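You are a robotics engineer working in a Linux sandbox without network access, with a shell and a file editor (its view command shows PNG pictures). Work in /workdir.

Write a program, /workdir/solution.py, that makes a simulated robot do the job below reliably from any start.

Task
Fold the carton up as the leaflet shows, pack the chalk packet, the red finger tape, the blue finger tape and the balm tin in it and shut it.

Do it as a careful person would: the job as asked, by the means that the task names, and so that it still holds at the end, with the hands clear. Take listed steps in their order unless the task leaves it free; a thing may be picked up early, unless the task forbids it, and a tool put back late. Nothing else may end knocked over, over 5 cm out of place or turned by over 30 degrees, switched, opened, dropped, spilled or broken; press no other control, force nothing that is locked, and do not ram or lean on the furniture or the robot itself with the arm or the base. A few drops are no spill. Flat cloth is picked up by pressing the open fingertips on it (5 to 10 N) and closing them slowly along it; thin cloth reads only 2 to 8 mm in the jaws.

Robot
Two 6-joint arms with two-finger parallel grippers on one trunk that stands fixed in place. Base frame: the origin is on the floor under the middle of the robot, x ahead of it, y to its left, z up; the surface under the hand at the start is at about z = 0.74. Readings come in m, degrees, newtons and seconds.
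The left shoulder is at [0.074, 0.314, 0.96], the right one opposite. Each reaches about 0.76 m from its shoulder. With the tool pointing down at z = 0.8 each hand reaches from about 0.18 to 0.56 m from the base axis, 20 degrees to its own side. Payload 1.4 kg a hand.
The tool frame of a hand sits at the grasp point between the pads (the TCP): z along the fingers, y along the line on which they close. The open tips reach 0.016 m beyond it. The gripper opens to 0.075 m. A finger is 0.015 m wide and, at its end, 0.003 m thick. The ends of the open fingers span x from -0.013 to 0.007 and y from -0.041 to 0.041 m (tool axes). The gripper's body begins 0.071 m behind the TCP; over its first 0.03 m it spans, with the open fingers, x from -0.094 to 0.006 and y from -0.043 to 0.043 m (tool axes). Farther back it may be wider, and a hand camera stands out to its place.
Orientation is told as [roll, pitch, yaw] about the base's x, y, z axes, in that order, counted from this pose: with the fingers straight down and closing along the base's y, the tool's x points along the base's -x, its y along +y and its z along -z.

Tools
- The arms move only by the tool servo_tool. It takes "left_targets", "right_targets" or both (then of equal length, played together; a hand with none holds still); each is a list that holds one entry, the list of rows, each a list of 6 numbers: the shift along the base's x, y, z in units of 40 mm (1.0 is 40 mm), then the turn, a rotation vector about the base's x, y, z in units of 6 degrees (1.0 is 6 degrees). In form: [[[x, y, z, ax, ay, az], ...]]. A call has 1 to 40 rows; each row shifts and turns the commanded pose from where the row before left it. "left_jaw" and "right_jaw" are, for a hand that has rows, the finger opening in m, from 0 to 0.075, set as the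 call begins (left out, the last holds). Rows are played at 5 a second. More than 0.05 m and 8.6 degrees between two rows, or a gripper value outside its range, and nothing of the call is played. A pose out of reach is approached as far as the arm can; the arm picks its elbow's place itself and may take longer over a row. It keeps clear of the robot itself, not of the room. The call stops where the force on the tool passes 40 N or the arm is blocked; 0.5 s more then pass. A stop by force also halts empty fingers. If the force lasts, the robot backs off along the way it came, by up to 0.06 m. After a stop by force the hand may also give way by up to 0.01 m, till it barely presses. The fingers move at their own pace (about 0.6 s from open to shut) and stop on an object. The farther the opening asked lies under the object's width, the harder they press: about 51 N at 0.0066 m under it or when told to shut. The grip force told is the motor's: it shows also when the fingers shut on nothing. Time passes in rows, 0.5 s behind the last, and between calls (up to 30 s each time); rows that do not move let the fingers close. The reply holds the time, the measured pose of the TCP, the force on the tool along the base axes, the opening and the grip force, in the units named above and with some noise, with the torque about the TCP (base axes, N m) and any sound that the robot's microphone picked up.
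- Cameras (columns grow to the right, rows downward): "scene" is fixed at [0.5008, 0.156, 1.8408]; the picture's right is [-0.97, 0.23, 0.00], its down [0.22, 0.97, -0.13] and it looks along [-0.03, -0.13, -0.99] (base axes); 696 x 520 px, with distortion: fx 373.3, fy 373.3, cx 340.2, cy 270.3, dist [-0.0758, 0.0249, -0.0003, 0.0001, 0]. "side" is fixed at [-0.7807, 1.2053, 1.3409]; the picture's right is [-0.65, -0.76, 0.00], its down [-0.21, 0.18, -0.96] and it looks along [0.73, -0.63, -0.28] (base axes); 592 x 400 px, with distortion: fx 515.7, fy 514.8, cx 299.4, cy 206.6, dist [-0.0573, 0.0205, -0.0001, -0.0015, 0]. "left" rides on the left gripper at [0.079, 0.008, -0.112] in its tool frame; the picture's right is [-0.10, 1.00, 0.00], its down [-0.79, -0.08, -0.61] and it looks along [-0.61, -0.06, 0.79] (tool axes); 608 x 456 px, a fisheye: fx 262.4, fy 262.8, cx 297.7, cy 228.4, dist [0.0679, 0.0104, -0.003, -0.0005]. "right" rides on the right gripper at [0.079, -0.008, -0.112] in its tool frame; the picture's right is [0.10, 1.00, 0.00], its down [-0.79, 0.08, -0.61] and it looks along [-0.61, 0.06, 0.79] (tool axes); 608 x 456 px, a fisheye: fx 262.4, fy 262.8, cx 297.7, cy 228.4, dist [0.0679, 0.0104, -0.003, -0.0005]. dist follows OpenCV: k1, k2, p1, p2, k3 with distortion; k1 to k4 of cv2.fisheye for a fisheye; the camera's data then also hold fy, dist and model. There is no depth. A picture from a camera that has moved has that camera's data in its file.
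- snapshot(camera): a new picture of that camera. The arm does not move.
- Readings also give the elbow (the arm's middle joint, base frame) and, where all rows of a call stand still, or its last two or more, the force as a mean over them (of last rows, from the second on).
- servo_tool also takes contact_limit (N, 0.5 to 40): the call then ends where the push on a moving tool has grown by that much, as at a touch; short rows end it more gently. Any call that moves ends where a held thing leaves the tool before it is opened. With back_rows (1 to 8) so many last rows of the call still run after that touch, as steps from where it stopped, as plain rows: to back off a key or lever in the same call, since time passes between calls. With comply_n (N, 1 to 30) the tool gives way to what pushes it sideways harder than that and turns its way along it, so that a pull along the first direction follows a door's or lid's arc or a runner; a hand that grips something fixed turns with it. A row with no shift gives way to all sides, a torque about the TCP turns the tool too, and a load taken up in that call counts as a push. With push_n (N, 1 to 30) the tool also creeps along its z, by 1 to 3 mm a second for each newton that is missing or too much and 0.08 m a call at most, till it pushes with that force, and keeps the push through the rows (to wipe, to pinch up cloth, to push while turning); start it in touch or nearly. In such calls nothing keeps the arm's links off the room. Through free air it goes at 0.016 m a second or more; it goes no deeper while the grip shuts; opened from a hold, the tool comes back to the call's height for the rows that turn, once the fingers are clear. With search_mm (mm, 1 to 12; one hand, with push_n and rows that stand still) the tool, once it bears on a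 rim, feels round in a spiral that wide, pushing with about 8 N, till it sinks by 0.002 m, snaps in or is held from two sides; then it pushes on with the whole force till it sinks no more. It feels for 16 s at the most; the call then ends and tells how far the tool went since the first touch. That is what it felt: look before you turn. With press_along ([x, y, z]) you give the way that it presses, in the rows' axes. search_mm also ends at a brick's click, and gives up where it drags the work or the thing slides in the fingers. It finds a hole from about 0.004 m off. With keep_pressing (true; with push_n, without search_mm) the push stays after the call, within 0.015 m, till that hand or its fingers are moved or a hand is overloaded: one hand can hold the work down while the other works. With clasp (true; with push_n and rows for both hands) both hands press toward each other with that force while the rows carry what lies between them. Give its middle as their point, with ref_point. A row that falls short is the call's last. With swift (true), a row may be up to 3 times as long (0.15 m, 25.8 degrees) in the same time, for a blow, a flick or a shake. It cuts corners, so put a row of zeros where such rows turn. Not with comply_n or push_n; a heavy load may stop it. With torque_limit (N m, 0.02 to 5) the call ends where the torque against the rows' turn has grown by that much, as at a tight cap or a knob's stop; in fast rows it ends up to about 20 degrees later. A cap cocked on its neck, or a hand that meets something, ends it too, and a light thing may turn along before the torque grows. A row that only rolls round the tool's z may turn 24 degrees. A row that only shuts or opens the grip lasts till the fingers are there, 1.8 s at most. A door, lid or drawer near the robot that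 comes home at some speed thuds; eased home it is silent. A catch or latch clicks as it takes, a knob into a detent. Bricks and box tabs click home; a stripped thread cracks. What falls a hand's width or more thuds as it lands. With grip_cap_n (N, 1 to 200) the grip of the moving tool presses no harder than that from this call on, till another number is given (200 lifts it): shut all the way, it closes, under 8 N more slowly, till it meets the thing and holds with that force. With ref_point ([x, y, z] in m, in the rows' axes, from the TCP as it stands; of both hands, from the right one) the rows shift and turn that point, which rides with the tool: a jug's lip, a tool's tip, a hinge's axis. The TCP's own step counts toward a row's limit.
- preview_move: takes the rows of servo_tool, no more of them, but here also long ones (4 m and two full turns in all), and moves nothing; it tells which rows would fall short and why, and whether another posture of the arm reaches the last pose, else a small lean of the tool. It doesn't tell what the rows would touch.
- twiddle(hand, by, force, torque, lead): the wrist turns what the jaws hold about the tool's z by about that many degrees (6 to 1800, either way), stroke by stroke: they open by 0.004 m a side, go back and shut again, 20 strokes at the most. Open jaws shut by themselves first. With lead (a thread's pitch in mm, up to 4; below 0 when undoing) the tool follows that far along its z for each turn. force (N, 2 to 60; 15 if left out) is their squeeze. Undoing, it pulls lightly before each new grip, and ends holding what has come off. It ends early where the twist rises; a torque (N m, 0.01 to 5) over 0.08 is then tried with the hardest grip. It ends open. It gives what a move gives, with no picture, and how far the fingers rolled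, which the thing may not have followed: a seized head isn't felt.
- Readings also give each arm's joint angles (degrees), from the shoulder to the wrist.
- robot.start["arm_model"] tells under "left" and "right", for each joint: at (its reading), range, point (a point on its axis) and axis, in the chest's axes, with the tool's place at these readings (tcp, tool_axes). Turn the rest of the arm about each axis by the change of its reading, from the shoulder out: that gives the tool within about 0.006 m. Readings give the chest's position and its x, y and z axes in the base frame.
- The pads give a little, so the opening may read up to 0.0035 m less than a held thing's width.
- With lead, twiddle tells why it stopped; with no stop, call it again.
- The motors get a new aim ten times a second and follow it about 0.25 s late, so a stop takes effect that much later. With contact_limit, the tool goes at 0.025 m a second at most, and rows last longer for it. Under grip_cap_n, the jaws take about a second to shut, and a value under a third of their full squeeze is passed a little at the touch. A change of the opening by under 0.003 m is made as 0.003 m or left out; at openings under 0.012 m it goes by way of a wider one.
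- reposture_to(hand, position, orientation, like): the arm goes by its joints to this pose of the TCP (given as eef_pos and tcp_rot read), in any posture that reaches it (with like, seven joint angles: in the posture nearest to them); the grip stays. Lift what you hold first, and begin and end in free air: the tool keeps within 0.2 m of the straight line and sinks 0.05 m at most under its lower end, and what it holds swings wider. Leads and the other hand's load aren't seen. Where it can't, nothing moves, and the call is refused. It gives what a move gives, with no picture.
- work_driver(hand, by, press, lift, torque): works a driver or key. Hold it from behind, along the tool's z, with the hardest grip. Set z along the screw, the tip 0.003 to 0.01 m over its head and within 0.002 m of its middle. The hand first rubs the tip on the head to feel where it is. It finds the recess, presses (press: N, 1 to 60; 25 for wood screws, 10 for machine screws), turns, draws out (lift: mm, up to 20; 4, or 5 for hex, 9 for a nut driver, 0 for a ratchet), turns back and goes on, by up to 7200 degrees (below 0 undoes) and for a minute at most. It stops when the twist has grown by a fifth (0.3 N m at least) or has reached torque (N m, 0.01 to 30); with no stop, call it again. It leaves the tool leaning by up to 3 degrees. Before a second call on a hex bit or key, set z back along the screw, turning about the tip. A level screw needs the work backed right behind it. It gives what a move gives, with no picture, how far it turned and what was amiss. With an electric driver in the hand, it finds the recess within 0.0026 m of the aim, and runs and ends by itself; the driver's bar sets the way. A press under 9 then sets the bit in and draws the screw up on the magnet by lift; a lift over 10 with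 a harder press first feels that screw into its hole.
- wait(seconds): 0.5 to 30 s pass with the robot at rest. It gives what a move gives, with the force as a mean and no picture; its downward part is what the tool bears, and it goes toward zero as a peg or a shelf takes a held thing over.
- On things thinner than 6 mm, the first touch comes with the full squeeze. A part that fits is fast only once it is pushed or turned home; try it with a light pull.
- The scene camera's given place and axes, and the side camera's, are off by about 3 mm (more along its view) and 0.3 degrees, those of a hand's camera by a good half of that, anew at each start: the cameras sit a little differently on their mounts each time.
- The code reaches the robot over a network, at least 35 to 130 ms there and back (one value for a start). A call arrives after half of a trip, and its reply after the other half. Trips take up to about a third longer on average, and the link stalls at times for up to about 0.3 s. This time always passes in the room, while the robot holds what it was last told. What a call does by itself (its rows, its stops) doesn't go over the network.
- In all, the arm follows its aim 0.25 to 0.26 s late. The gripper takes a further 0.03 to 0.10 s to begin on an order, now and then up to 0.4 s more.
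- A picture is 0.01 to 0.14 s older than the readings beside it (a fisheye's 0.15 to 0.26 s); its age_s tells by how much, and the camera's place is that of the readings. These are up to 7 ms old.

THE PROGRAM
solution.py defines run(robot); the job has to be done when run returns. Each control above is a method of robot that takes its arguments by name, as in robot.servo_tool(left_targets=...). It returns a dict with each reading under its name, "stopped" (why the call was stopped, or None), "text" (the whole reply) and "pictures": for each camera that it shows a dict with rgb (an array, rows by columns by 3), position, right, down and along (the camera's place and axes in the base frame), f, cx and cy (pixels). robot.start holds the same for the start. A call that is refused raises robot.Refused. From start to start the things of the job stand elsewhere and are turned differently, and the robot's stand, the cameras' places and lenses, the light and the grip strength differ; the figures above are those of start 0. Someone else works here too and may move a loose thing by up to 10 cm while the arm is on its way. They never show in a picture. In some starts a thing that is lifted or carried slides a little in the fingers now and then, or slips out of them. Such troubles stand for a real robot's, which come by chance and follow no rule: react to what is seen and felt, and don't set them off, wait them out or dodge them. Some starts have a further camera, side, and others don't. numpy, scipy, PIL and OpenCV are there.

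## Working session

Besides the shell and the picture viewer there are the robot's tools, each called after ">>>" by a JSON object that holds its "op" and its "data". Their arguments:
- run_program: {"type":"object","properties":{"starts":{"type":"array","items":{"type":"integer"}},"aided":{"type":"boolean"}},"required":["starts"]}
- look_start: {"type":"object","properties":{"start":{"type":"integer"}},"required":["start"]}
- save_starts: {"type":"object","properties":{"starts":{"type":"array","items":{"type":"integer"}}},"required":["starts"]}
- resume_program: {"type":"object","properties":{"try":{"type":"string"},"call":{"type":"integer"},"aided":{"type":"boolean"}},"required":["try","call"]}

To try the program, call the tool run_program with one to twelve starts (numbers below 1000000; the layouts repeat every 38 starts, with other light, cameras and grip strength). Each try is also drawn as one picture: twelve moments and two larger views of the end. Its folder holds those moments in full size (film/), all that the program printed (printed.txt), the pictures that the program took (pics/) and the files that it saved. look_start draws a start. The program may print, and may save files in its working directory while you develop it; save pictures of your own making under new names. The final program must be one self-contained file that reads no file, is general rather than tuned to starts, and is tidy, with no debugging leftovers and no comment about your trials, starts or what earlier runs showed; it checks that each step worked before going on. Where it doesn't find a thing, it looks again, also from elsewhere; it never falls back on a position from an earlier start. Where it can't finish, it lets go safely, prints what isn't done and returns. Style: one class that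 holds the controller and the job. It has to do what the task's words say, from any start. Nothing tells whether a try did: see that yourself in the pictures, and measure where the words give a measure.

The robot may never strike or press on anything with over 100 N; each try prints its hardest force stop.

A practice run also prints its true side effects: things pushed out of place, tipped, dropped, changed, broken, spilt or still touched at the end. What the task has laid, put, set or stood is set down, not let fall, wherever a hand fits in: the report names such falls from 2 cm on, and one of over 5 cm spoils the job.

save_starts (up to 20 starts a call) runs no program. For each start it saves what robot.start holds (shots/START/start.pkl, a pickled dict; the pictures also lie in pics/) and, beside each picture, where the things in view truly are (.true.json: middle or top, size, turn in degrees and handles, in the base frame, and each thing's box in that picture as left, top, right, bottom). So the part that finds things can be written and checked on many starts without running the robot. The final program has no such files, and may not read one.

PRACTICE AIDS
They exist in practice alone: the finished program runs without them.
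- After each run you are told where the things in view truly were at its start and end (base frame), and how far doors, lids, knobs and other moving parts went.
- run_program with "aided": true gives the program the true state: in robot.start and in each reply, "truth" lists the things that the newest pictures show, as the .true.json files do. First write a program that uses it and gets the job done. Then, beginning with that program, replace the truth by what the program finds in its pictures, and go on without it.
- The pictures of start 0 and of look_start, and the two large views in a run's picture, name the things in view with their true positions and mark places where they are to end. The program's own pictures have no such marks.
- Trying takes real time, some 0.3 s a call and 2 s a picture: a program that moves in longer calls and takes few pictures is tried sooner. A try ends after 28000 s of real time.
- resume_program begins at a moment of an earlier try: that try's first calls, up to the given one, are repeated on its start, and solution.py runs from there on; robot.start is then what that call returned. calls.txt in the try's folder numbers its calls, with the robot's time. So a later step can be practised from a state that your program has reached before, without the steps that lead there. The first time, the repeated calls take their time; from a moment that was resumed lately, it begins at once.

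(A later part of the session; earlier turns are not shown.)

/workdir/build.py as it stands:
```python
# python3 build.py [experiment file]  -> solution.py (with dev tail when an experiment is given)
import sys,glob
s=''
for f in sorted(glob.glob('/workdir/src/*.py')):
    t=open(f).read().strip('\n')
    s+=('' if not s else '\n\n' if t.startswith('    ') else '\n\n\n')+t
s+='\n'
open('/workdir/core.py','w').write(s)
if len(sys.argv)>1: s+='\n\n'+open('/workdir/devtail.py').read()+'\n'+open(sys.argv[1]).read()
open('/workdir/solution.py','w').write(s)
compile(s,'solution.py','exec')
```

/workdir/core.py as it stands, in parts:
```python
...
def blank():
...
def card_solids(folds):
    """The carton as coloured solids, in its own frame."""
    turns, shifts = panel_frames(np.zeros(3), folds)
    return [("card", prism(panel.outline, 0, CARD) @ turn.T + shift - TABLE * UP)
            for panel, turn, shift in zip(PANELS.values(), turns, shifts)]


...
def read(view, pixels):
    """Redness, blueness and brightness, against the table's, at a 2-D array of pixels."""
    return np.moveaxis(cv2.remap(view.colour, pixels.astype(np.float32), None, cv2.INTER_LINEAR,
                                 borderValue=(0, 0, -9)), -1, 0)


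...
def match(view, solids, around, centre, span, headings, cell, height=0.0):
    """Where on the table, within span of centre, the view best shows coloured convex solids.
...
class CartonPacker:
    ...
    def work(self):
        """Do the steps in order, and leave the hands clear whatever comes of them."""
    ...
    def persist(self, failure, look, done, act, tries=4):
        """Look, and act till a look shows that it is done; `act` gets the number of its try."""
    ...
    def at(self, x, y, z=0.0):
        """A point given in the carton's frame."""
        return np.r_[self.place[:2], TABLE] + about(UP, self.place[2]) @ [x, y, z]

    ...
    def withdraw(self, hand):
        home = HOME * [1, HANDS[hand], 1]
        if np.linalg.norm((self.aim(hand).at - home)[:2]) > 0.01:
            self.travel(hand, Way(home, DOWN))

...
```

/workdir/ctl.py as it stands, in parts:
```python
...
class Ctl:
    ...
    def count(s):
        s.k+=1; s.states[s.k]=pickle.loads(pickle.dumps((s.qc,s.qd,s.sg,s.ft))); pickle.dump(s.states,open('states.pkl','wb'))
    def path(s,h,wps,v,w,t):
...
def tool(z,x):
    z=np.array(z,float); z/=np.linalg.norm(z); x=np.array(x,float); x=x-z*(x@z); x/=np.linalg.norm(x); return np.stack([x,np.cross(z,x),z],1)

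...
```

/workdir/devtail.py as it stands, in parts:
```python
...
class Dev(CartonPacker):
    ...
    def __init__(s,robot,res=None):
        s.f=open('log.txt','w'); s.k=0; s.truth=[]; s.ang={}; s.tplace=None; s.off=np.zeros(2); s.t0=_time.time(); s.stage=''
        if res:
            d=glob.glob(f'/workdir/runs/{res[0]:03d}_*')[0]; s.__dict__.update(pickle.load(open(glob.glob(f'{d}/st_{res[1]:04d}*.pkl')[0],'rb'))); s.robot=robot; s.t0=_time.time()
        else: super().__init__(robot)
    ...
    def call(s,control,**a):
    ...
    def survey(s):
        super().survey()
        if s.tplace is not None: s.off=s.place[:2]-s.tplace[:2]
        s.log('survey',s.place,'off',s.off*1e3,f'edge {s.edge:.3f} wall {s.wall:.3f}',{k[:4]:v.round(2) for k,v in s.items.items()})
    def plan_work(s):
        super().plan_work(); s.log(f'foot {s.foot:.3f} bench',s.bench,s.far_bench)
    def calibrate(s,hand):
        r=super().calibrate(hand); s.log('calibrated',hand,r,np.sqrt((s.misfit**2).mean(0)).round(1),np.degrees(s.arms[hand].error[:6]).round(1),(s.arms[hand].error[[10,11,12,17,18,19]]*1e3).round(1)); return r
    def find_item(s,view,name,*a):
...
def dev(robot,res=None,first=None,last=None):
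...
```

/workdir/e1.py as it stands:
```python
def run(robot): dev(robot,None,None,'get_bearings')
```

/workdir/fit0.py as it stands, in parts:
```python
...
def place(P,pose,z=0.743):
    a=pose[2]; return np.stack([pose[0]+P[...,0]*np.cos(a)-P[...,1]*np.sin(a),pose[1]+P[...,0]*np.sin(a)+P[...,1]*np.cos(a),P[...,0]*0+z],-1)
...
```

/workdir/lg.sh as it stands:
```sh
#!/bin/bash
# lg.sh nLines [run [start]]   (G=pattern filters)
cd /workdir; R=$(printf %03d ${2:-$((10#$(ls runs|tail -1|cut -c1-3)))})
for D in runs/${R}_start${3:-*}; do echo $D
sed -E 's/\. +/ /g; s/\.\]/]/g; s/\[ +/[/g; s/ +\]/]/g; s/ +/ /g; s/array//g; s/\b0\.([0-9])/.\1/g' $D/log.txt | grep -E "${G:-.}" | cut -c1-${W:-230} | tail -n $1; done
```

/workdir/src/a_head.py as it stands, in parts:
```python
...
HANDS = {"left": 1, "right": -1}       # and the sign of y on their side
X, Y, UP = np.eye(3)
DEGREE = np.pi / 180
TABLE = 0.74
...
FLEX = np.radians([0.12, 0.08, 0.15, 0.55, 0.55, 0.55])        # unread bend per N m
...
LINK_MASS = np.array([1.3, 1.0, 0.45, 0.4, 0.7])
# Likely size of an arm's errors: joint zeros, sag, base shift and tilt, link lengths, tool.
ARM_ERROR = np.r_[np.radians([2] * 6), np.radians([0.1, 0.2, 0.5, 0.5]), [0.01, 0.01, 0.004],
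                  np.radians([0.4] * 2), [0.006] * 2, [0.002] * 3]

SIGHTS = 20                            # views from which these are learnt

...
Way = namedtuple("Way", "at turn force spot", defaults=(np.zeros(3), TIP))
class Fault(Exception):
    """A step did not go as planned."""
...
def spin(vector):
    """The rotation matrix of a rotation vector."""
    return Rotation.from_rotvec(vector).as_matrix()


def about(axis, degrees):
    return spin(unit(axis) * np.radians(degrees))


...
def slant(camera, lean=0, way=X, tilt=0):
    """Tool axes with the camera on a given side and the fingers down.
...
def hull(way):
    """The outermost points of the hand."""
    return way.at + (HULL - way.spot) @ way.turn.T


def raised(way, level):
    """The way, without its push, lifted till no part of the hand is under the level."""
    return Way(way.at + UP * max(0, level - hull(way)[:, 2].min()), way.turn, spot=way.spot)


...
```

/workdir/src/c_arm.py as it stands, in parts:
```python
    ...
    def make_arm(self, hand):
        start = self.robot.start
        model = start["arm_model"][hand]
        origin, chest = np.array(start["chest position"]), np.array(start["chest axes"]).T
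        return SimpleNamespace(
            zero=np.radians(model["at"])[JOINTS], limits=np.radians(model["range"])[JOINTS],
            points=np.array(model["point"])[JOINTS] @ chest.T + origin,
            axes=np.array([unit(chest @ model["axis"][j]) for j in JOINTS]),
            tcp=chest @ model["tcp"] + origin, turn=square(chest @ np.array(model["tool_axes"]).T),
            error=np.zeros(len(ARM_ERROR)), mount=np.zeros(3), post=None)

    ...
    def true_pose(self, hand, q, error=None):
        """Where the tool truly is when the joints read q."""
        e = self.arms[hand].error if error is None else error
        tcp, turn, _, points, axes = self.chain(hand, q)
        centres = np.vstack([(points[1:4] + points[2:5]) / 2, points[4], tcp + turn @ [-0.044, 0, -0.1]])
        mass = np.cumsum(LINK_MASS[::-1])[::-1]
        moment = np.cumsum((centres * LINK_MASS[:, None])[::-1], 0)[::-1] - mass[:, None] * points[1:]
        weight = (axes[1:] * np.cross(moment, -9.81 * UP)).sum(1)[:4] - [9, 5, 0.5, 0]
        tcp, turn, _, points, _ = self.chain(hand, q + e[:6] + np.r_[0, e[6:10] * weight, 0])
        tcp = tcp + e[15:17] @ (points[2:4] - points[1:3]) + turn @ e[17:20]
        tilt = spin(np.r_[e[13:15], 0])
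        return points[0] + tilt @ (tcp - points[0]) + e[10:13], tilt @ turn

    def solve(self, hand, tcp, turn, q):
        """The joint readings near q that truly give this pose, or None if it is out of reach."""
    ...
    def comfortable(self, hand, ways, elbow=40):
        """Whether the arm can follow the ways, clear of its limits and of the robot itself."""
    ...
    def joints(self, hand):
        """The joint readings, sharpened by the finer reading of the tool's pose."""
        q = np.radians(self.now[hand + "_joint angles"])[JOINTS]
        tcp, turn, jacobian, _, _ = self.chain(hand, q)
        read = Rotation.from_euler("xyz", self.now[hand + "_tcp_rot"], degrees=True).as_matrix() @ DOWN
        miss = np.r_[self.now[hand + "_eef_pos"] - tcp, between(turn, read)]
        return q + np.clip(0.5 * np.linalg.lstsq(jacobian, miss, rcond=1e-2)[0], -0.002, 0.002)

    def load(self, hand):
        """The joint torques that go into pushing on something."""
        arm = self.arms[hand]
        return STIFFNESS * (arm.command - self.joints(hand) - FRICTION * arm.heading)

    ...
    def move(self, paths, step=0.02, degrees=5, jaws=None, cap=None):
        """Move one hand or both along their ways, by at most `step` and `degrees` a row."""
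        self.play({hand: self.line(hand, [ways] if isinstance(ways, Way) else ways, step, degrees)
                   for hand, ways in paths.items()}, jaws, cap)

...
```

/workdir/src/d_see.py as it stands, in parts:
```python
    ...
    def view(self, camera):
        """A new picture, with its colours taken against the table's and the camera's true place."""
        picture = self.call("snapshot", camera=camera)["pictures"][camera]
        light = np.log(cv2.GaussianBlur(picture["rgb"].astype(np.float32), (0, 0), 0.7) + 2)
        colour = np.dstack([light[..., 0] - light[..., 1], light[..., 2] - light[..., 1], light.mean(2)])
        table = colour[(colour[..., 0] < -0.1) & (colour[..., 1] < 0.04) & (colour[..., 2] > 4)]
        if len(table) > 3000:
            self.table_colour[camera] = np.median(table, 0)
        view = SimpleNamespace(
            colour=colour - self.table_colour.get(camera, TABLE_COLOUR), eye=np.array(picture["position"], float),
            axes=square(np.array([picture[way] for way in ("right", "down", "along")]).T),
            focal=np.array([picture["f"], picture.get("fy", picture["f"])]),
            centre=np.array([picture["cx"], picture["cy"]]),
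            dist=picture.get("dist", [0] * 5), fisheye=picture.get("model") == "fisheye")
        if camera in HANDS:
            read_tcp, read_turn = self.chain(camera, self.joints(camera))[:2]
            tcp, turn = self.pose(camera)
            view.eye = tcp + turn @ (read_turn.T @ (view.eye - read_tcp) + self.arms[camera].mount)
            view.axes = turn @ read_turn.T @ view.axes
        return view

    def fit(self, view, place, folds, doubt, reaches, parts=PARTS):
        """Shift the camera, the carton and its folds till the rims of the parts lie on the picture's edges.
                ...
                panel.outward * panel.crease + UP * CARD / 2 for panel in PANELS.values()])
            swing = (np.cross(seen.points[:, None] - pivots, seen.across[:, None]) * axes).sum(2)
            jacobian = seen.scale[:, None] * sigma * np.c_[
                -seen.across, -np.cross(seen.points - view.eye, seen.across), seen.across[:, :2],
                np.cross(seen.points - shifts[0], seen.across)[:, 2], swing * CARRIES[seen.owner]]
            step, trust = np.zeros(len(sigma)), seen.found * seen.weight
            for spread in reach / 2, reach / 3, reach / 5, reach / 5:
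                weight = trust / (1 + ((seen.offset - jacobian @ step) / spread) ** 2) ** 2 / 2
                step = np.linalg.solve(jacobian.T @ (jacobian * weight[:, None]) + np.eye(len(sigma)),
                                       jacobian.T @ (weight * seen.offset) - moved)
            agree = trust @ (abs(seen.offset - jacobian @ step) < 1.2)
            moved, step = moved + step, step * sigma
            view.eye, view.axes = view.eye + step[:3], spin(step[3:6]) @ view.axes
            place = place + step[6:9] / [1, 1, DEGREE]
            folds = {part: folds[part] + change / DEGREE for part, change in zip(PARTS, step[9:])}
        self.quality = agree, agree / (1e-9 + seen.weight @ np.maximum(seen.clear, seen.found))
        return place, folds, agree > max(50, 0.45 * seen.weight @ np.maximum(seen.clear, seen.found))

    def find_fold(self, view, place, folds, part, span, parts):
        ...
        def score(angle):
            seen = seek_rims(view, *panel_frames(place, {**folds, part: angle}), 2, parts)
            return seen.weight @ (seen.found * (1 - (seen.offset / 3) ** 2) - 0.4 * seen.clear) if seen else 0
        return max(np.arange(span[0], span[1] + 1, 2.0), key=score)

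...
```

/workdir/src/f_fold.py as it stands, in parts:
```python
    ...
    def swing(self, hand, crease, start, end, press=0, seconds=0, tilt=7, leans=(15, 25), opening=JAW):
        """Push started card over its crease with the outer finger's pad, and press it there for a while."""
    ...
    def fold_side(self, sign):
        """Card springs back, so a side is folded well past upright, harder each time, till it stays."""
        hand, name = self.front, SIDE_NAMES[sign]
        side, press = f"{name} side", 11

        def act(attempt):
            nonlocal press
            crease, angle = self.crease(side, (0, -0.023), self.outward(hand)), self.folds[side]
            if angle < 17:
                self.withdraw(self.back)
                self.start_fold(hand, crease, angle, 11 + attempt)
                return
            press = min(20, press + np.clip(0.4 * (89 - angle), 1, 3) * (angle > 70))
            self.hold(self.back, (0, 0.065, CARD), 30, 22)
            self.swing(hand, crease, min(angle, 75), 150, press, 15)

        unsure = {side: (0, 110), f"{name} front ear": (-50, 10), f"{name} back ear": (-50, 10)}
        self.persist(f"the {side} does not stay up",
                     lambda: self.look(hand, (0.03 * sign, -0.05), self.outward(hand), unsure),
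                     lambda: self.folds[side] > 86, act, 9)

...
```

View /workdir/m1.png

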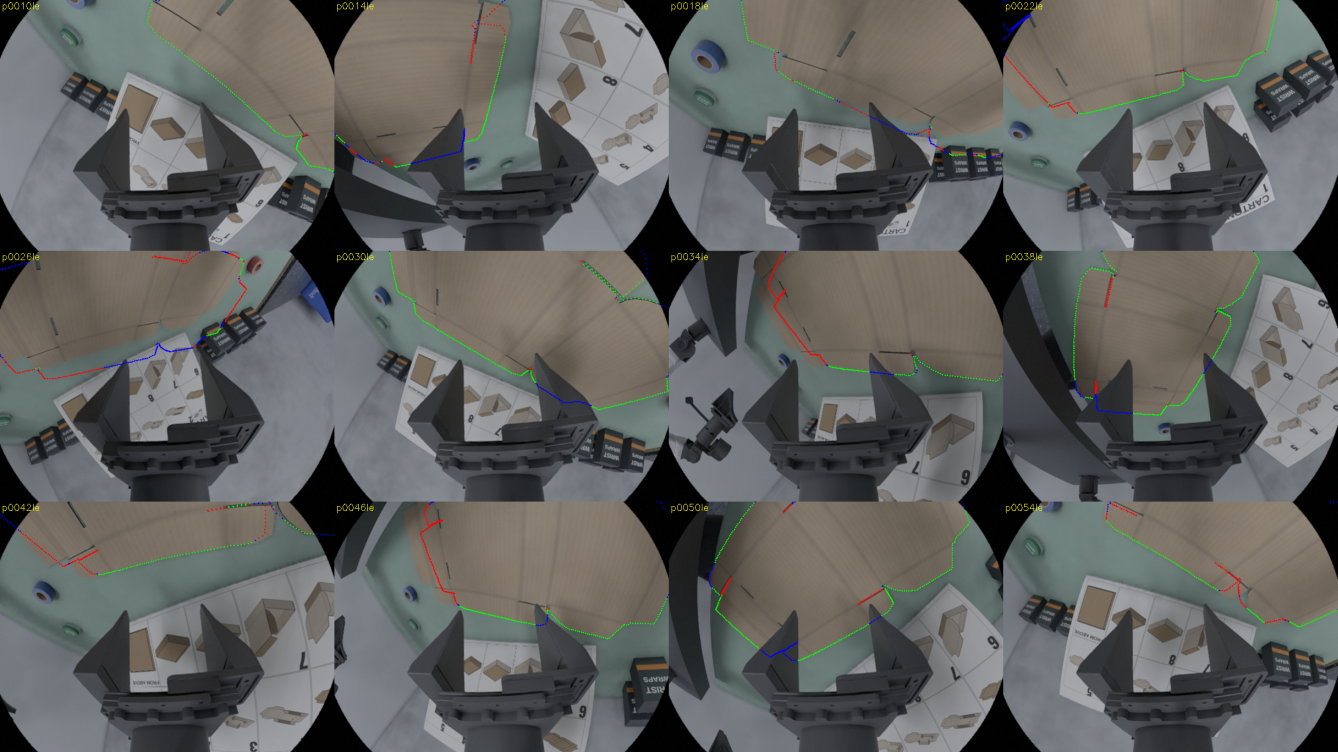

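```bash
cd /workdir && python3 - <<'E'
import re
def sub(f,a,b,n=1):
    s=open(f).read(); assert s.count(a)>=1,(f,a); open(f,'w').write(s.replace(a,b) if n==0 else s.replace(a,b,n))
open('sub.py','w').write('''def sub(f,a,b,n=1):
    f='/workdir/src/'+f if not f.startswith('/') else f
    s=open(f).read(); assert s.count(a)>=1,(f,a); assert n==0 or s.count(a)==1,('many',a); open(f,'w').write(s.replace(a,b))
def between(f,a,b,new):
    f='/workdir/src/'+f if not f.startswith('/') else f
    s=open(f).read(); i=s.index(a); j=s.index(b,i+1) if b else len(s); open(f,'w').write(s[:i]+new+s[j:])
''')
E
python3 - <<'E'
import sys; sys.path.insert(0,'/workdir')
from sub import *
sub('a_head.py','link lengths, tool.','link lengths, camera mount.')
sub('a_head.py','[0.006] * 2, [0.002] * 3]','[0.006] * 2, [0.0015] * 3]')
sub('a_head.py','SIGHTS = 20                            # views from which these are learnt','SIGHTS = 24                            # views from which these are learnt\nUNEXPLAINED = np.repeat([0.0008, 0.2 * DEGREE], 3)             # what is left of them in a view')
sub('c_arm.py','error=np.zeros(len(ARM_ERROR)), mount=np.zeros(3), post=None)','error=np.zeros(len(ARM_ERROR)), post=None)')
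sub('c_arm.py',' + turn @ e[17:20]','')
sub('d_see.py','''        picture = self.call("snapshot"''','''        self.call("wait", seconds=0.5)
        picture = self.call("snapshot"''')
sub('d_see.py','''            view.eye = tcp + turn @ (read_turn.T @ (view.eye - read_tcp) + self.arms[camera].mount)
            view.axes = turn @ read_turn.T @ view.axes
''','''            view.mount = read_turn.T @ (view.eye - read_tcp), read_turn.T @ view.axes
            view.eye, view.axes = tcp + turn @ (view.mount[0] + self.arms[camera].error[17:]), turn @ view.mount[1]
''')
sub('d_see.py','''                step = np.linalg.solve(jacobian.T @ (jacobian * weight[:, None]) + np.eye(len(sigma)),
                                       jacobian.T @ (weight * seen.offset) - moved)
''','''                covariance = np.linalg.inv(jacobian.T @ (jacobian * weight[:, None]) + np.eye(len(sigma)))
                step = covariance @ (jacobian.T @ (weight * seen.offset) - moved)
''')
sub('d_see.py','''            view.eye, view.axes = view.eye + step[:3], spin(step[3:6]) @ view.axes
''','''            view.eye, view.axes = view.eye + step[:3], spin(step[3:6]) @ view.axes
            view.doubt = (covariance * np.outer(sigma, sigma))[:6, :6]
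''')
between('d_see.py','    def calibrate',None,'''    def viewpoint(self, hand, spread, high):
        """A pose, drawn at random, from which the hand sees the blank: all of it from high up, or as at work."""
        side = HANDS[hand]
        for _ in range(100):
            x, y, z, roll, lean, tilt = spread.uniform([-0.1, -0.08, 0.06, -25, 0, -25], [0.11, 0.22, 0.13, 115, 30, 45])
            point = np.r_[self.bench[:2] + [x, side * y], TABLE]
            if high:
                point, z, lean, tilt = self.at(0, 0.07) + [x / 3, side * y / 2, 0], 0.2, lean / 3, tilt / 2
            camera = about(UP, -side * roll) @ -X
            way = raised(Way(point, slant(camera, lean, side * np.cross(UP, camera), tilt)), TABLE + z)
            if (hull(way) @ [1, 0, -0.3]).max() + 0.3 * TABLE < self.foot - 0.03 and self.comfortable(hand, [way], 50):
                return way
        raise Fault(f"the {hand} hand cannot get over the blank")

    def calibrate(self, hand, spread):
        """Learn how the arm is off its told model, from its camera's views of the flat blank."""
        def misfit(error):
            rows = []
            for q, view, weight in sights:
                tcp, turn = self.true_pose(hand, q, error * ARM_ERROR)
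                eye = tcp + turn @ (view.mount[0] + (error * ARM_ERROR)[17:])
                rows.append(weight @ np.r_[eye - view.eye, between(view.axes, turn @ view.mount[1])])
            return np.r_[np.ravel(rows), error]

        arm, sights = self.arms[hand], []
        arm.error = np.zeros(len(ARM_ERROR))
        for _ in range(2 * SIGHTS):
            high = len(sights) < 5
            self.move({hand: self.viewpoint(hand, spread, high)}, step=0.025, degrees=7)
            view = self.view(hand)
            if high:
                seen = match(view, card_solids(self.folds), "table", self.place, 0.08,
                             self.place[2] + np.arange(-12, 13, 2), 0.004)[1]
                twist = about(UP, self.place[2] - seen[2])
                view.eye, view.axes = np.r_[self.place[:2], 0] + twist @ (view.eye - np.r_[seen[:2], 0]), twist @ view.axes
            if not self.fit(view, self.place, self.folds, [0.015, 4, 0, 0, 0], (20, 14, 10, 6, 3, 2))[2]:
                continue
            weight = np.linalg.inv(np.linalg.cholesky(view.doubt + np.diag(UNEXPLAINED ** 2)))
            sights.append((self.joints(hand) - FLEX * self.load(hand), view, weight))
            if len(sights) in (2, 5, 9, 15, SIGHTS):
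                result = least_squares(misfit, arm.error / ARM_ERROR, loss="soft_l1", f_scale=1.5, max_nfev=20)
                arm.error = result.x * ARM_ERROR
            if len(sights) == SIGHTS:
                self.misfit = result.fun[:-len(ARM_ERROR)].reshape(-1, 6)
                return np.median(abs(result.fun)) < 1.5
        return False

    def get_bearings(self):
        def learn(attempt):
            self.survey()
            self.plan_work()
            for hand in list(unlearnt):
                if self.calibrate(hand, np.random.default_rng(attempt)):
                    unlearnt.remove(hand)
                self.withdraw(hand)

        unlearnt = list(HANDS)
        self.persist("the cameras do not agree on where the carton is", lambda: None, lambda: not unlearnt, learn, 3)
''')
sub('/workdir/devtail.py','def calibrate(s,hand):\n        r=super().calibrate(hand);','def calibrate(s,hand,sp):\n        s.misfit=np.zeros((1,6)); r=super().calibrate(hand,sp);')
sub('/workdir/devtail.py',"d=glob.glob(f'/workdir/runs/{res[0]:03d}_*')[0];","d=glob.glob(f'/workdir/runs/{res[0]:03d}_start{res[2]}')[0];")
E
cat > go.sh <<'E'
#!/bin/bash
# go.sh FIRST LAST [RUN CALL [START]]   (FIRST/LAST may be -)
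cd /workdir; F=$([ "$1" = - ] && echo None || echo "'$1'"); L=$([ "$2" = - ] && echo None || echo "'$2'")
cat x_extra.py > e1.py 2>/dev/null
echo "def run(robot): dev(robot,$([ -n "$3" ] && echo "($3,$4,'${5:-*}')" || echo None),$F,$L)" >> e1.py
python3 build.py e1.py
E
./go.sh get_bearings get_bearings
```

```text
(no output)
```

>>> {"op": "run_program", "data": {"starts": [23,4], "aided": true}}

```text
start 23: the program ran to its end; ended at 232 s after 253 calls; force stops 0; side effects: none; picture: runs/070_start23/film.png
truly, at the start (base frame, m): carton middle [0.348, 0.058, 0.741], turned -174.0 degrees; chalk packet middle [0.317, 0.348, 0.752], turned -179.0 degrees; carton inside top [0.348, 0.057, 0.743], turned -174.0 degrees; finger tape middle [0.357, 0.425, 0.75], turned -7.0 degrees; finger tape middle [0.62, -0.343, 0.75], turned 4.0 degrees; balm tin middle [0.534, -0.228, 0.75], turned 34.0 degrees; carton inner wall middle [0.332, 0.219, 0.741], turned to -0.0 degrees (shut 90.0, open 0.0); carton wall top middle [0.335, 0.192, 0.741], turned to -0.0 degrees (shut 90.0, open 0.0); carton front wall middle [0.338, 0.164, 0.741], turned to -0.0 degrees (shut 90.0, open 0.0); carton left front ear middle [0.458, 0.177, 0.741], turned to -0.0 degrees (shut 90.0, open 0.0); carton right back ear middle [0.238, -0.059, 0.741], turned to 0.0 degrees (shut 90.0, open 0.0); carton right front ear middle [0.217, 0.153, 0.741], turned to -0.0 degrees (shut 90.0, open 0.0); carton right lid wing middle [0.259, -0.162, 0.741], turned to 0.0 degrees (shut 90.0, open 0.0); carton back wall middle [0.359, -0.047, 0.741], turned to -0.0 degrees (shut 90.0, open 0.0); carton right side middle [0.228, 0.046, 0.741], turned to 0.0 degrees (shut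 90.0, open 0.0); carton lid middle [0.369, -0.148, 0.741], turned to 0.0 degrees (shut 90.0, open 0.0)
truly, at the end (base frame, m): carton middle [0.348, 0.058, 0.741], turned -174.0 degrees; chalk packet middle [0.317, 0.348, 0.752], turned -179.0 degrees; carton inside top [0.348, 0.057, 0.743], turned -174.0 degrees; finger tape middle [0.357, 0.425, 0.75], turned -7.0 degrees; finger tape middle [0.62, -0.343, 0.75], turned 4.0 degrees; balm tin middle [0.534, -0.228, 0.75], turned 34.0 degrees; carton inner wall middle [0.332, 0.219, 0.741], turned to -0.0 degrees (shut 90.0, open 0.0); carton lid flap middle [0.378, -0.244, 0.741], turned to 0.0 degrees (shut 90.0, open 0.0); carton wall top middle [0.335, 0.192, 0.741], turned to -0.0 degrees (shut 90.0, open 0.0); carton front wall middle [0.338, 0.164, 0.741], turned to -0.0 degrees (shut 90.0, open 0.0); carton right lid wing middle [0.259, -0.162, 0.741], turned to 0.0 degrees (shut 90.0, open 0.0); carton right front ear middle [0.217, 0.153, 0.741], turned to -0.0 degrees (shut 90.0, open 0.0); carton lid middle [0.369, -0.148, 0.741], turned to 0.0 degrees (shut 90.0, open 0.0); carton left front ear middle [0.458, 0.177, 0.741], turned to -0.0 degrees (shut 90.0, open 0.0); carton left lid wing middle [0.479, -0.14, 0.741], turned to 0.0 degrees (shut 90.0, open 0.0); carton right side middle [0.228, 0.046, 0.741], turned to 0.0 degrees (shut 90.0, open 0.0)
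truly, parts that move: carton inner wall turns from 90 (shut) to 0 (open) degrees: -0 at the start, -0 to -0 on the way, -0 at the end; carton wall top turns from 90 (shut) to 0 (open) degrees: -0 at the start, -0 to -0 on the way, -0 at the end; carton front wall turns from 90 (shut) to 0 (open) degrees: -0 at the start, -0 to -0 on the way, -0 at the end; carton left front ear turns from 90 (shut) to 0 (open) degrees: -0 at the start, -0 to -0 on the way, -0 at the end; carton right back ear turns from 90 (shut) to 0 (open) degrees: 0 at the start, 0 to 0 on the way, 0 at the end; carton right front ear turns from 90 (shut) to 0 (open) degrees: -0 at the start, -0 to -0 on the way, -0 at the end; carton right lid wing turns from 90 (shut) to 0 (open) degrees: 0 at the start, 0 to 0 on the way, 0 at the end; carton back wall turns from 90 (shut) to 0 (open) degrees: -0 at the start, -0 to -0 on the way, -0 at the end

start 4: the program ran to its end; ended at 250 s after 253 calls; force stops 0; side effects: none; picture: runs/070_start4/film.png
truly, at the start (base frame, m): carton middle [0.32, 0.058, 0.741], turned -21.0 degrees; chalk packet middle [0.251, 0.404, 0.752], turned 102.0 degrees; carton inside top [0.321, 0.059, 0.743], turned -21.0 degrees; finger tape middle [0.37, 0.428, 0.75], turned -145.0 degrees; finger tape middle [0.35, -0.219, 0.75], turned 111.0 degrees; balm tin middle [0.452, -0.323, 0.75], turned 29.0 degrees; carton wall top middle [0.271, -0.067, 0.741], turned to -0.0 degrees (shut 90.0, open 0.0); carton front wall middle [0.282, -0.041, 0.741], turned to -0.0 degrees (shut 90.0, open 0.0); carton inner wall middle [0.261, -0.093, 0.741], turned to 0.0 degrees (shut 90.0, open 0.0); carton right front ear middle [0.394,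 -0.087, 0.741], turned to -0.0 degrees (shut 90.0, open 0.0); carton right side middle [0.433, 0.013, 0.741], turned to 0.0 degrees (shut 90.0, open 0.0); carton left lid wing middle [0.294, 0.294, 0.741], turned to 0.0 degrees (shut 90.0, open 0.0); carton lid middle [0.396, 0.251, 0.741], turned to 0.0 degrees (shut 90.0, open 0.0); carton left back ear middle [0.246, 0.2, 0.741], turned to 0.0 degrees (shut 90.0, open 0.0); carton back wall middle [0.359, 0.156, 0.741], turned to -0.0 degrees (shut 90.0, open 0.0); carton left front ear middle [0.168, 0.002, 0.741], turned to -0.0 degrees (shut 90.0, open 0.0)
truly, at the end (base frame, m): carton middle [0.32, 0.058, 0.741], turned -21.0 degrees; chalk packet middle [0.251, 0.404, 0.752], turned 102.0 degrees; carton inside top [0.321, 0.059, 0.743], turned -21.0 degrees; finger tape middle [0.37, 0.428, 0.75], turned -145.0 degrees; finger tape middle [0.35, -0.219, 0.75], turned 111.0 degrees; balm tin middle [0.452, -0.323, 0.75], turned 29.0 degrees; carton left lid wing middle [0.294, 0.294, 0.741], turned to 0.0 degrees (shut 90.0, open 0.0); carton lid flap middle [0.431, 0.34, 0.741], turned to 0.0 degrees (shut 90.0, open 0.0); carton lid middle [0.396, 0.251, 0.741], turned to 0.0 degrees (shut 90.0, open 0.0); carton left back ear middle [0.246, 0.2, 0.741], turned to 0.0 degrees (shut 90.0, open 0.0); carton back wall middle [0.359, 0.156, 0.741], turned to -0.0 degrees (shut 90.0, open 0.0); carton right lid wing middle [0.5, 0.213, 0.741], turned to 0.0 degrees (shut 90.0, open 0.0); carton inner wall middle [0.261, -0.093, 0.741], turned to 0.0 degrees (shut 90.0, open 0.0); carton left side middle [0.207, 0.102, 0.741], turned to 0.0 degrees (shut 90.0, open 0.0); carton wall top middle [0.271, -0.067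, 0.741], turned to -0.0 degrees (shut 90.0, open 0.0); carton right front ear middle [0.394, -0.087, 0.741], turned to -0.0 degrees (shut 90.0, open 0.0)
truly, parts that move: carton wall top turns from 90 (shut) to 0 (open) degrees: -0 at the start, -0 to -0 on the way, -0 at the end; carton front wall turns from 90 (shut) to 0 (open) degrees: -0 at the start, -0 to -0 on the way, -0 at the end; carton inner wall turns from 90 (shut) to 0 (open) degrees: 0 at the start, 0 to 0 on the way, 0 at the end; carton right front ear turns from 90 (shut) to 0 (open) degrees: -0 at the start, -0 to -0 on the way, -0 at the end; carton right side turns from 90 (shut) to 0 (open) degrees: 0 at the start, 0 to 0 on the way, 0 at the end; carton left lid wing turns from 90 (shut) to 0 (open) degrees: 0 at the start, 0 to 0 on the way, 0 at the end; carton lid turns from 90 (shut) to 0 (open) degrees: 0 at the start, 0 to 0 on the way, 0 at the end; carton left back ear turns from 90 (shut) to 0 (open) degrees: 0 at the start, 0 to 0 on the way, 0 at the end
```

```bash
cd /workdir && ./lg.sh 20
```

```text
runs/070_start23
8 survey [.342 .067 185.71] off [-5.958 8.861] edge .190 wall -.490 {'red ': ([.35, .44, 0]), 'chal': ([.31, .36, 180]), 'blue': ([.62, -.34, 0]), 'balm': ([.53, -.22, 0])}
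8 foot .605 bench [.4 .055 180] [.4 .055 180]
128 calibrated left True [.8 .9 .5 .8 .8 1] [-.7 .7 .8 1.8 -.5 .4] [6.1 5.4 -3.1 -.7 1.8 1.1]
250 calibrated right True [.8 .8 .5 .5 .6 1] [-.5 0 -.3 .9 -1.1 -1.7] [-4.3 8.9 -3.8 -.2 .5 .5]
252 #### end t=232 real=183
253 truth {'rw': 0, 'fw': 0, 'wt': 0, 'rfe': 0, 'l': 0, 'iw': 0, 'rbe': 0, 'rs': 0, 'bw': 0, 'f': 0, 'lfe': 0, 'lw': 0, 'ls': 0, 'lbe': 0}
runs/070_start4
8 survey [.315 .053 338.641] off [-4.604 -4.801] edge .160 wall -.555 {'chal': ([.25, .4 , 102]), 'blue': ([.35, -.22, 0]), 'balm': ([.45, -.33, 0])}
8 foot .535 bench [.39 -.055 0] [.38 -.055 0]
128 calibrated left True [.5 .7 .6 .9 .8 .8] [.3 -.2 -.2 -.4 2.5 -2.2] [-7.1 -10.2 -3.9 -1.6 -.1 .9]
250 calibrated right True [.5 .7 .5 .6 1 .8] [.1 1.6 -.1 2.4 -.7 -2.6] [7.9 -3.9 -.8 .6 1.1 -1.1]
252 #### end t=250 real=202
253 truth {'iw': 0, 'bw': 0, 'wt': 0, 'lbe': 0, 'ls': 0, 'fw': 0, 'rfe': 0, 'l': 0, 'lw': 0, 'lfe': 0, 'f': 0, 'rw': 0, 'rbe': 0, 'rs': 0}
```

```bash
cd /workdir && ./go.sh make_room near 70 252 23
```

```text
(no output)
```

>>> {"op": "resume_program", "data": {"try": "runs/070_start23", "call": 252, "aided": true}}

```text
start 23: the program ran to its end; ended at 569 s after 284 calls; force stops 0; side effects: kit box is still touched; picture: runs/071_start23/film.png
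truly, at the start (base frame, m): carton middle [0.348, 0.058, 0.741], turned -174.0 degrees; chalk packet middle [0.317, 0.348, 0.752], turned -179.0 degrees; carton inside top [0.348, 0.057, 0.743], turned -174.0 degrees; finger tape middle [0.357, 0.425, 0.75], turned -7.0 degrees; finger tape middle [0.62, -0.343, 0.75], turned 4.0 degrees; balm tin middle [0.534, -0.228, 0.75], turned 34.0 degrees; carton inner wall middle [0.332, 0.219, 0.741], turned to -0.0 degrees (shut 90.0, open 0.0); carton wall top middle [0.335, 0.192, 0.741], turned to -0.0 degrees (shut 90.0, open 0.0); carton front wall middle [0.338, 0.164, 0.741], turned to -0.0 degrees (shut 90.0, open 0.0); carton left front ear middle [0.458, 0.177, 0.741], turned to -0.0 degrees (shut 90.0, open 0.0); carton right back ear middle [0.238, -0.059, 0.741], turned to 0.0 degrees (shut 90.0, open 0.0); carton right front ear middle [0.217, 0.153, 0.741], turned to -0.0 degrees (shut 90.0, open 0.0); carton right lid wing middle [0.259, -0.162, 0.741], turned to 0.0 degrees (shut 90.0, open 0.0); carton back wall middle [0.359, -0.047, 0.741], turned to -0.0 degrees (shut 90.0, open 0.0); carton right side middle [0.228, 0.046, 0.741], turned to 0.0 degrees (shut 90.0, open 0.0); carton lid middle [0.369, -0.148, 0.741], turned to 0.0 degrees (shut 90.0, open 0.0)
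truly, at the end (base frame, m): carton middle [0.401, 0.05, 0.741], turned -178.0 degrees; chalk packet middle [0.317, 0.348, 0.752], turned -179.0 degrees; carton inside top [0.401, 0.048, 0.743], turned -178.0 degrees; finger tape middle [0.357, 0.425, 0.75], turned -7.0 degrees; finger tape middle [0.62, -0.343, 0.75], turned 4.0 degrees; balm tin middle [0.513, -0.354, 0.75], turned 18.0 degrees; carton back wall middle [0.405, -0.056, 0.742], turned to 0.0 degrees (shut 90.0, open 0.0); carton left back ear middle [0.508, -0.051, 0.766], turned to -10.8 degrees (shut 90.0, open 0.0); carton right back ear middle [0.293, -0.054, 0.767], turned to -39.1 degrees (shut 90.0, open 0.0); carton right side middle [0.307, 0.046, 0.766], turned to 94.4 degrees (shut 90.0, open 0.0); carton front wall middle [0.397, 0.156, 0.742], turned to 0.0 degrees (shut 90.0, open 0.0); carton right front ear middle [0.284, 0.147, 0.767], turned to -39.1 degrees (shut 90.0, open 0.0); carton left side middle [0.499, 0.054, 0.766], turned to 86.2 degrees (shut 90.0, open 0.0); carton wall top middle [0.396, 0.184, 0.742], turned to -0.0 degrees (shut 90.0, open 0.0); carton lid middle [0.409, -0.157, 0.742], turned to -0.0 degrees (shut 90.0, open 0.0); carton inner wall middle [0.395, 0.212, 0.742], turned to -0.0 degrees (shut 90.0, open 0.0)
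truly, parts that move: carton inner wall turns from 90 (shut) to 0 (open) degrees: -0 at the start, -0 to -0 on the way, -0 at the end; carton wall top turns from 90 (shut) to 0 (open) degrees: -0 at the start, -0 to -0 on the way, -0 at the end; carton front wall turns from 90 (shut) to 0 (open) degrees: -0 at the start, -0 to 0.1 on the way, 0 at the end; carton left front ear turns from 90 (shut) to 0 (open) degrees: -0 at the start, -24.5 to -0 on the way, -10.8 at the end; carton right back ear turns from 90 (shut) to 0 (open) degrees: 0 at the start, -70.1 to 0.1 on the way, -39.1 at the end; carton right front ear turns from 90 (shut) to 0 (open) degrees: -0 at the start, -70.1 to -0 on the way, -39.1 at the end; carton right lid wing turns from 90 (shut) to 0 (open) degrees: 0 at the start, 0 to 0.1 on the way, 0.1 at the end; carton back wall turns from 90 (shut) to 0 (open) degrees: -0 at the start, -0 to -0 on the way, 0 at the end
```

```bash
cd /workdir && ./lg.sh 60
```

```text
runs/071_start23
252 #### make_room t=232 real=0
252 > set_aside balm tin
257 item balm .87 [.528 -.22 0] e=[-0 -0] z=.75 tilt=0
259 > carry balm tin
275 #### bring t=255 real=17
279 le [.343 .066] 185.5 q=172,.80 e=[.9 -1.2 -.5]
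301 le [.39 .057] 183.3 q=219,.83 e=[.9 -1 -.7]
323 le [.395 .057] 182.4 q=214,.83 e=[1.5 .9 .4]
323 #### fold_side -1 t=308 real=63
327 le [.395 .057] 182.6 q=207,.82 e=[2.3 1.3 .6] ls=0/0 lfe=-4/0 lbe=-8
329 > start_fold left .0 11.0
353 le [.393 .057] 182.7 q=207,.84 e=[1.3 1.3 -.3] ls=4/4 lfe=-2/0 lbe=0/0
353 > start_fold left 4.494 12.0
378 le [.389 .058] 183.9 q=257,.86 e=[.8 1.7 -.1] ls=26/21 lfe=-6/0 lbe=-50/0
384 > swing left 26.112 150.0 11.0 15.0
414 le [.388 .055] 184.0 q=160,.87 e=[.8 -.9 0] ls=87/86 lfe=-12/-11 lbe=-6/-11
414 #### bring t=425 real=175
418 le [.388 .055] 184.0 q=179,.77 e=[.8 -.6 0]
442 le [.39 .054] 182.8 q=205,.77 e=[.9 -.8 -.2]
464 le [.398 .058] 182.0 q=222,.80 e=[.1 -.2 0]
464 #### fold_side 1 t=479 real=222
468 le [.398 .058] 182.1 q=218,.74 e=[.4 0 .1] rs=0/0 rfe=3/0 rbe=-50
470 > start_fold left .0 11.0
497 le [.396 .06] 182.7 q=217,.69 e=[2.2 1.1 -.3] rs=20/19 rfe=0/0 rbe=-50/0
503 > swing left 20.149 150.0 11.0 15.0
535 le [.396 .061] 182.4 q=208,.78 e=[1.2 1.7 .4] rs=95/94 rfe=-41/-39 rbe=-39/-39
535 #### end t=569 real=295
536 truth {'rw': 0, 'fw': 0, 'wt': 0, 'rfe': -39, 'l': 0, 'iw': 0, 'rbe': -39, 'rs': 94, 'bw': 0, 'f': 0, 'lfe': -11, 'lw': 0, 'ls': 86, 'lbe': -11}
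```

```bash
cd /workdir && cat > mv.sh <<'E'
#!/bin/bash
# mv.sh FROM TO [run [start]]
cd /workdir; R=$(printf %03d ${3:-$((10#$(ls runs|tail -1|cut -c1-3)))})
awk -v a=$1 -v b=$2 '$1>=a&&$1<=b' runs/${R}_start${4:-*}/moves.txt | sed -E 's/\. +/ /g; s/\.\]/]/g; s/\[ +/[/g; s/ +\]/]/g; s/ +/ /g; s/-0([] ])/0\1/g; s/\b0\.([0-9])/.\1/g'
E
chmod +x mv.sh; ./mv.sh 327 414; echo; ./mv.sh 497 535
```

```text
329 r [126 391 142] err [-2.6 .7 2.3] dr [0 0 0] F [0 0 -1] w .0 g 40.4
332 l [-78 -22 54] err [1.8 -.5 .7] dr [0 0 0] F [0 0 0] w 74.6 g .1
334 l [-74 -25 6] err [-1.4 1.3 -3] dr [0 0 0] F [0 0 1] w 74.6 g .0
336 l [-103 -23 4] err [.7 -.1 1.9] dr [0 -1 0] F [0 0 -12] w 74.2 g .0
338 l [-81 -23 1] err [-.3 -.2 -1.5] dr [1 -1 0] F [-1 0 -25] w 74.2 g .1
339 l [-80 -23 0] err [-.9 0 -2.3] dr [1 0 0] F [-1 0 -25] w 69.8 g 7.9
340 l [-81 -23 1] err [.1 .1 -2.3] dr [1 -1 0] F [-1 0 -25] w 65.3 g 14.2
341 l [-82 -23 1] err [.4 .4 -2.3] dr [1 -1 0] F [-1 0 -25] w 65.3 g 13.7
343 l [-84 -16 9] err [3.1 -7.4 6.3] dr [-1 -1 -4] F [-4 1 -26] w 64.0 g 7.6
345 l [-73 -14 5] err [-7.7 -9.4 1.7] dr [-1 1 -2] F [-3 1 -28] w 34.6 g .0
347 l [-100 -22 16] err [18.5 -.4 13.3] dr [0 -4 1] F [-1 -1 -6] w 73.9 g .0
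349 l [-84 -22 64] err [3.4 -.8 1.3] dr [0 -1 0] F [0 0 0] w 74.2 g .2
351 l [-26 -52 88] err [-4.1 2.1 -2.4] dr [1 1 0] F [0 0 1] w 74.2 g .1
356 l [-75 -25 53] err [-.4 1.8 -.3] dr [0 0 0] F [0 0 0] w 74.2 g .1
358 l [-74 -26 6] err [-1.7 2.8 -3] dr [0 0 0] F [0 0 1] w 74.2 g .1
360 l [-102 -23 4] err [.1 .6 2.1] dr [1 -1 0] F [0 0 -12] w 74.2 g .0
362 l [-80 -24 1] err [-.8 1 -1.9] dr [1 -1 0] F [-1 0 -25] w 74.2 g .0
363 l [-80 -24 1] err [-1.2 1.2 -1.9] dr [1 0 0] F [-1 0 -25] w 70.1 g 11.7
364 l [-80 -24 1] err [-1.1 1.2 -1.9] dr [1 0 0] F [-1 0 -25] w 70.1 g 11.4
366 l [-80 -17 9] err [3.1 -6.9 5.7] dr [-1 -2 -4] F [-4 1 -26] w 68.5 g 11.9
368 l [-81 -14 10] err [4.6 -9.7 6.7] dr [0 -2 -5] F [-4 1 -28] w 64.3 g 8.7
370 l [-84 -10 11] err [8.3 -14.1 7.7] dr [-1 -2 -4] F [-5 1 -27] w 57.0 g 7.7
372 l [-87 -21 13] err [10.4 -2.9 9.8] dr [-1 -3 0] F [-1 0 -6] w 74.2 g .1
374 l [-80 -23 64] err [2.9 -1.4 1.2] dr [0 -1 0] F [0 0 0] w 74.9 g .1
376 l [-26 -53 86] err [-4.4 2.8 -4.2] dr [1 1 0] F [0 0 1] w 74.9 g .1
380 r [0 65 71] err [-.1 .4 .1] dr [0 0 0] F [0 0 1] w .0 g 40.7
382 r [6 66 7] err [-6.3 -1.1 -2.3] dr [0 1 0] F [0 0 1] w .0 g 40.3
384 r [6 64 6] err [-6.2 .8 2.9] dr [1 1 0] F [0 0 -23] w .0 g 40.0
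387 l [-152 -23 49] err [.6 -.4 -.6] dr [0 0 0] F [-1 0 1] w 74.9 g .1
389 l [-148 -25 11] err [-3.1 1.6 -2] dr [0 0 0] F [0 0 1] w 74.9 g .0
391 l [-143 -23 9] err [3.9 .3 -4.1] dr [-1 0 0] F [-5 0 -1] w 74.9 g 1.5
393 l [-135 -24 22] err [2.6 .6 -2] dr [-1 0 1] F [-6 0 2] w 74.9 g 1.3
395 l [-121 -24 32] err [-.4 1 -.6] dr [0 0 1] F [-5 0 1] w 74.9 g 1.3
397 l [-103 -25 38] err [-6.3 1.5 .3] dr [0 1 0] F [-4 0 1] w 74.9 g 1.1
399 l [-97 -24 39] err [-1.7 1.2 -.2] dr [0 1 0] F [-4 0 0] w 74.9 g .9
401 l [-83 -24 37] err [-6.3 .9 -1.7] dr [0 1 0] F [-4 0 0] w 74.9 g 1.8
403 l [-73 -24 31] err [-6.5 .7 -4] dr [0 1 0] F [-3 0 -1] w 74.9 g 1.7
405 l [-73 -24 30] err [1.2 1.1 1.3] dr [0 0 1] F [-2 0 -3] w 74.9 g 1.1
407 l [-72 -22 29] err [6.7 -1 7.4] dr [-1 -2 0] F [-3 0 -12] w 74.9 g 1.8
410 l [-108 -23 84] err [-.8 -.6 2.1] dr [0 0 0] F [0 0 -1] w 74.9 g .0
412 l [-25 -53 86] err [-5 2.8 -4.3] dr [1 1 0] F [0 0 1] w 74.9 g .0

499 r [-3 64 98] err [3.3 1.3 2] dr [0 -1 0] F [0 0 0] w .0 g 40.9
501 r [4 65 8] err [-3.5 -.1 -1.5] dr [0 0 0] F [0 -1 1] w .0 g 40.6
503 r [3 63 7] err [-3.6 1.6 3.6] dr [1 1 0] F [0 -1 -23] w .0 g 39.8
506 l [157 -26 48] err [-3.5 3 -1.9] dr [1 0 0] F [0 0 1] w 74.9 g .0
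508 l [159 -28 4] err [-5.4 4.9 -4.9] dr [1 0 0] F [0 1 5] w 74.9 g .1
510 l [144 -21 7] err [-2.4 -1.6 -1.8] dr [0 1 0] F [5 1 0] w 74.9 g .1
512 l [138 -24 21] err [-2.3 .6 1.6] dr [0 0 0] F [7 0 0] w 74.9 g .1
514 l [132 -24 28] err [-4.7 .5 -.8] dr [0 0 0] F [6 1 2] w 74.9 g .2
516 l [121 -24 36] err [-3.5 .4 .8] dr [0 1 0] F [5 0 0] w 74.9 g .2
518 l [103 -23 40] err [2.7 .3 1] dr [0 0 0] F [4 0 0] w 74.9 g .4
520 l [94 -22 40] err [2.9 -.6 .8] dr [0 -1 0] F [4 0 -1] w 74.9 g .3
522 l [83 -22 38] err [4.6 -.5 .2] dr [0 -1 0] F [4 0 -1] w 74.9 g .4
524 l [75 -21 35] err [4.3 -1.6 .3] dr [0 -1 0] F [3 0 -2] w 74.9 g .1
526 l [68 -20 30] err [3.3 -2.5 1.3] dr [0 -1 0] F [2 0 -3] w 74.9 g .1
528 l [62 -18 27] err [2.9 -4.8 5.4] dr [-1 0 0] F [3 0 -14] w 74.9 g .1
531 l [108 -22 81] err [.4 -.6 -.6] dr [0 0 0] F [0 0 1] w 74.9 g .0
533 l [32 -51 87] err [-1.8 1.2 -2.7] dr [0 0 1] F [0 0 1] w 74.9 g .1
```

```bash
cd /workdir && python3 - <<'E'
from sub import *
sub('d_see.py','''            return seen.weight @ (seen.found * (1 - (seen.offset / 3) ** 2) - 0.4 * seen.clear) if seen else 0
''','''            agree = seen.weight @ (seen.found * (1 - (seen.offset / 3) ** 2) - 0.4 * seen.clear) if seen else 0
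            return agree - 0.02 * abs(angle - folds[part])
''')
sub('f_fold.py','side, press = f"{name} side", 11','side, press = f"{name} side", 9')
sub('f_fold.py','''            self.swing(hand, crease, min(angle, 75), 150, press, 15)

        unsure = {side: (0, 110), f"{name} front ear": (-50, 10), f"{name} back ear": (-50, 10)}
''','''            unsure.update({f"{name} front ear": (-50, 10), f"{name} back ear": (-50, 10)})
            self.swing(hand, crease, min(angle, 75), 150, press, 15)

        unsure = {side: (0, 110)}
''')
E
./go.sh be1 fe2 71 535
```

```text
(no output)
```

>>> {"op": "resume_program", "data": {"try": "runs/071_start23", "call": 535, "aided": true}}

```text
start 23: the program ran to its end; ended at 766 s after 181 calls; force stops 0; side effects: kit box back is still touched; picture: runs/072_start23/film.png
truly, at the start (base frame, m): carton middle [0.348, 0.058, 0.741], turned -174.0 degrees; chalk packet middle [0.317, 0.348, 0.752], turned -179.0 degrees; carton inside top [0.348, 0.057, 0.743], turned -174.0 degrees; finger tape middle [0.357, 0.425, 0.75], turned -7.0 degrees; finger tape middle [0.62, -0.343, 0.75], turned 4.0 degrees; balm tin middle [0.534, -0.228, 0.75], turned 34.0 degrees; carton inner wall middle [0.332, 0.219, 0.741], turned to -0.0 degrees (shut 90.0, open 0.0); carton wall top middle [0.335, 0.192, 0.741], turned to -0.0 degrees (shut 90.0, open 0.0); carton front wall middle [0.338, 0.164, 0.741], turned to -0.0 degrees (shut 90.0, open 0.0); carton left front ear middle [0.458, 0.177, 0.741], turned to -0.0 degrees (shut 90.0, open 0.0); carton right back ear middle [0.238, -0.059, 0.741], turned to 0.0 degrees (shut 90.0, open 0.0); carton right front ear middle [0.217, 0.153, 0.741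], turned to -0.0 degrees (shut 90.0, open 0.0); carton right lid wing middle [0.259, -0.162, 0.741], turned to 0.0 degrees (shut 90.0, open 0.0); carton back wall middle [0.359, -0.047, 0.741], turned to -0.0 degrees (shut 90.0, open 0.0); carton right side middle [0.228, 0.046, 0.741], turned to 0.0 degrees (shut 90.0, open 0.0); carton lid middle [0.369, -0.148, 0.741], turned to 0.0 degrees (shut 90.0, open 0.0)
truly, at the end (base frame, m): carton middle [0.401, 0.05, 0.742], turned -178.0 degrees; chalk packet middle [0.317, 0.348, 0.752], turned -179.0 degrees; carton inside top [0.401, 0.048, 0.743], turned -178.0 degrees; finger tape middle [0.357, 0.425, 0.75], turned -7.0 degrees; finger tape middle [0.62, -0.343, 0.75], turned 4.0 degrees; balm tin middle [0.513, -0.354, 0.75], turned 18.0 degrees; carton back wall middle [0.405, -0.056, 0.741], turned to 0.1 degrees (shut 90.0, open 0.0); carton right back ear middle [0.333, -0.034, 0.768], turned to 84.2 degrees (shut 90.0, open 0.0); carton left front ear middle [0.469, 0.132, 0.77], turned to 88.1 degrees (shut 90.0, open 0.0); carton left back ear middle [0.476, -0.026, 0.77], turned to 89.4 degrees (shut 90.0, open 0.0); carton lid middle [0.409, -0.157, 0.742], turned to 0.1 degrees (shut 90.0, open 0.0); carton front wall middle [0.397, 0.156, 0.742], turned to -0.3 degrees (shut 90.0, open 0.0); carton wall top middle [0.396, 0.184, 0.742], turned to -0.0 degrees (shut 90.0, open 0.0); carton inner wall middle [0.395, 0.211, 0.742], turned to -0.0 degrees (shut 90.0, open 0.0); carton right front ear middle [0.329, 0.127, 0.768], turned to 87.0 degrees (shut 90.0, open 0.0); carton right lid wing middle [0.298, -0.164, 0.742], turned to 0.1 degrees (shut 90.0, open 0.0)
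truly, parts that move: carton inner wall turns from 90 (shut) to 0 (open) degrees: -0 at the start, -0 to -0 on the way, -0 at the end; carton wall top turns from 90 (shut) to 0 (open) degrees: -0 at the start, -0 to -0 on the way, -0 at the end; carton front wall turns from 90 (shut) to 0 (open) degrees: -0 at the start, -0.3 to 0.1 on the way, -0.3 at the end; carton left front ear turns from 90 (shut) to 0 (open) degrees: -0 at the start, -24.5 to 164.8 on the way, 88.1 at the end; carton right back ear turns from 90 (shut) to 0 (open) degrees: 0 at the start, -70.1 to 163.5 on the way, 84.2 at the end; carton right front ear turns from 90 (shut) to 0 (open) degrees: -0 at the start, -70.1 to 164.5 on the way, 87 at the end; carton right lid wing turns from 90 (shut) to 0 (open) degrees: 0 at the start, 0 to 0.1 on the way, 0.1 at the end; carton back wall turns from 90 (shut) to 0 (open) degrees: -0 at the start, -0 to 2.3 on the way, 0.1 at the end
```

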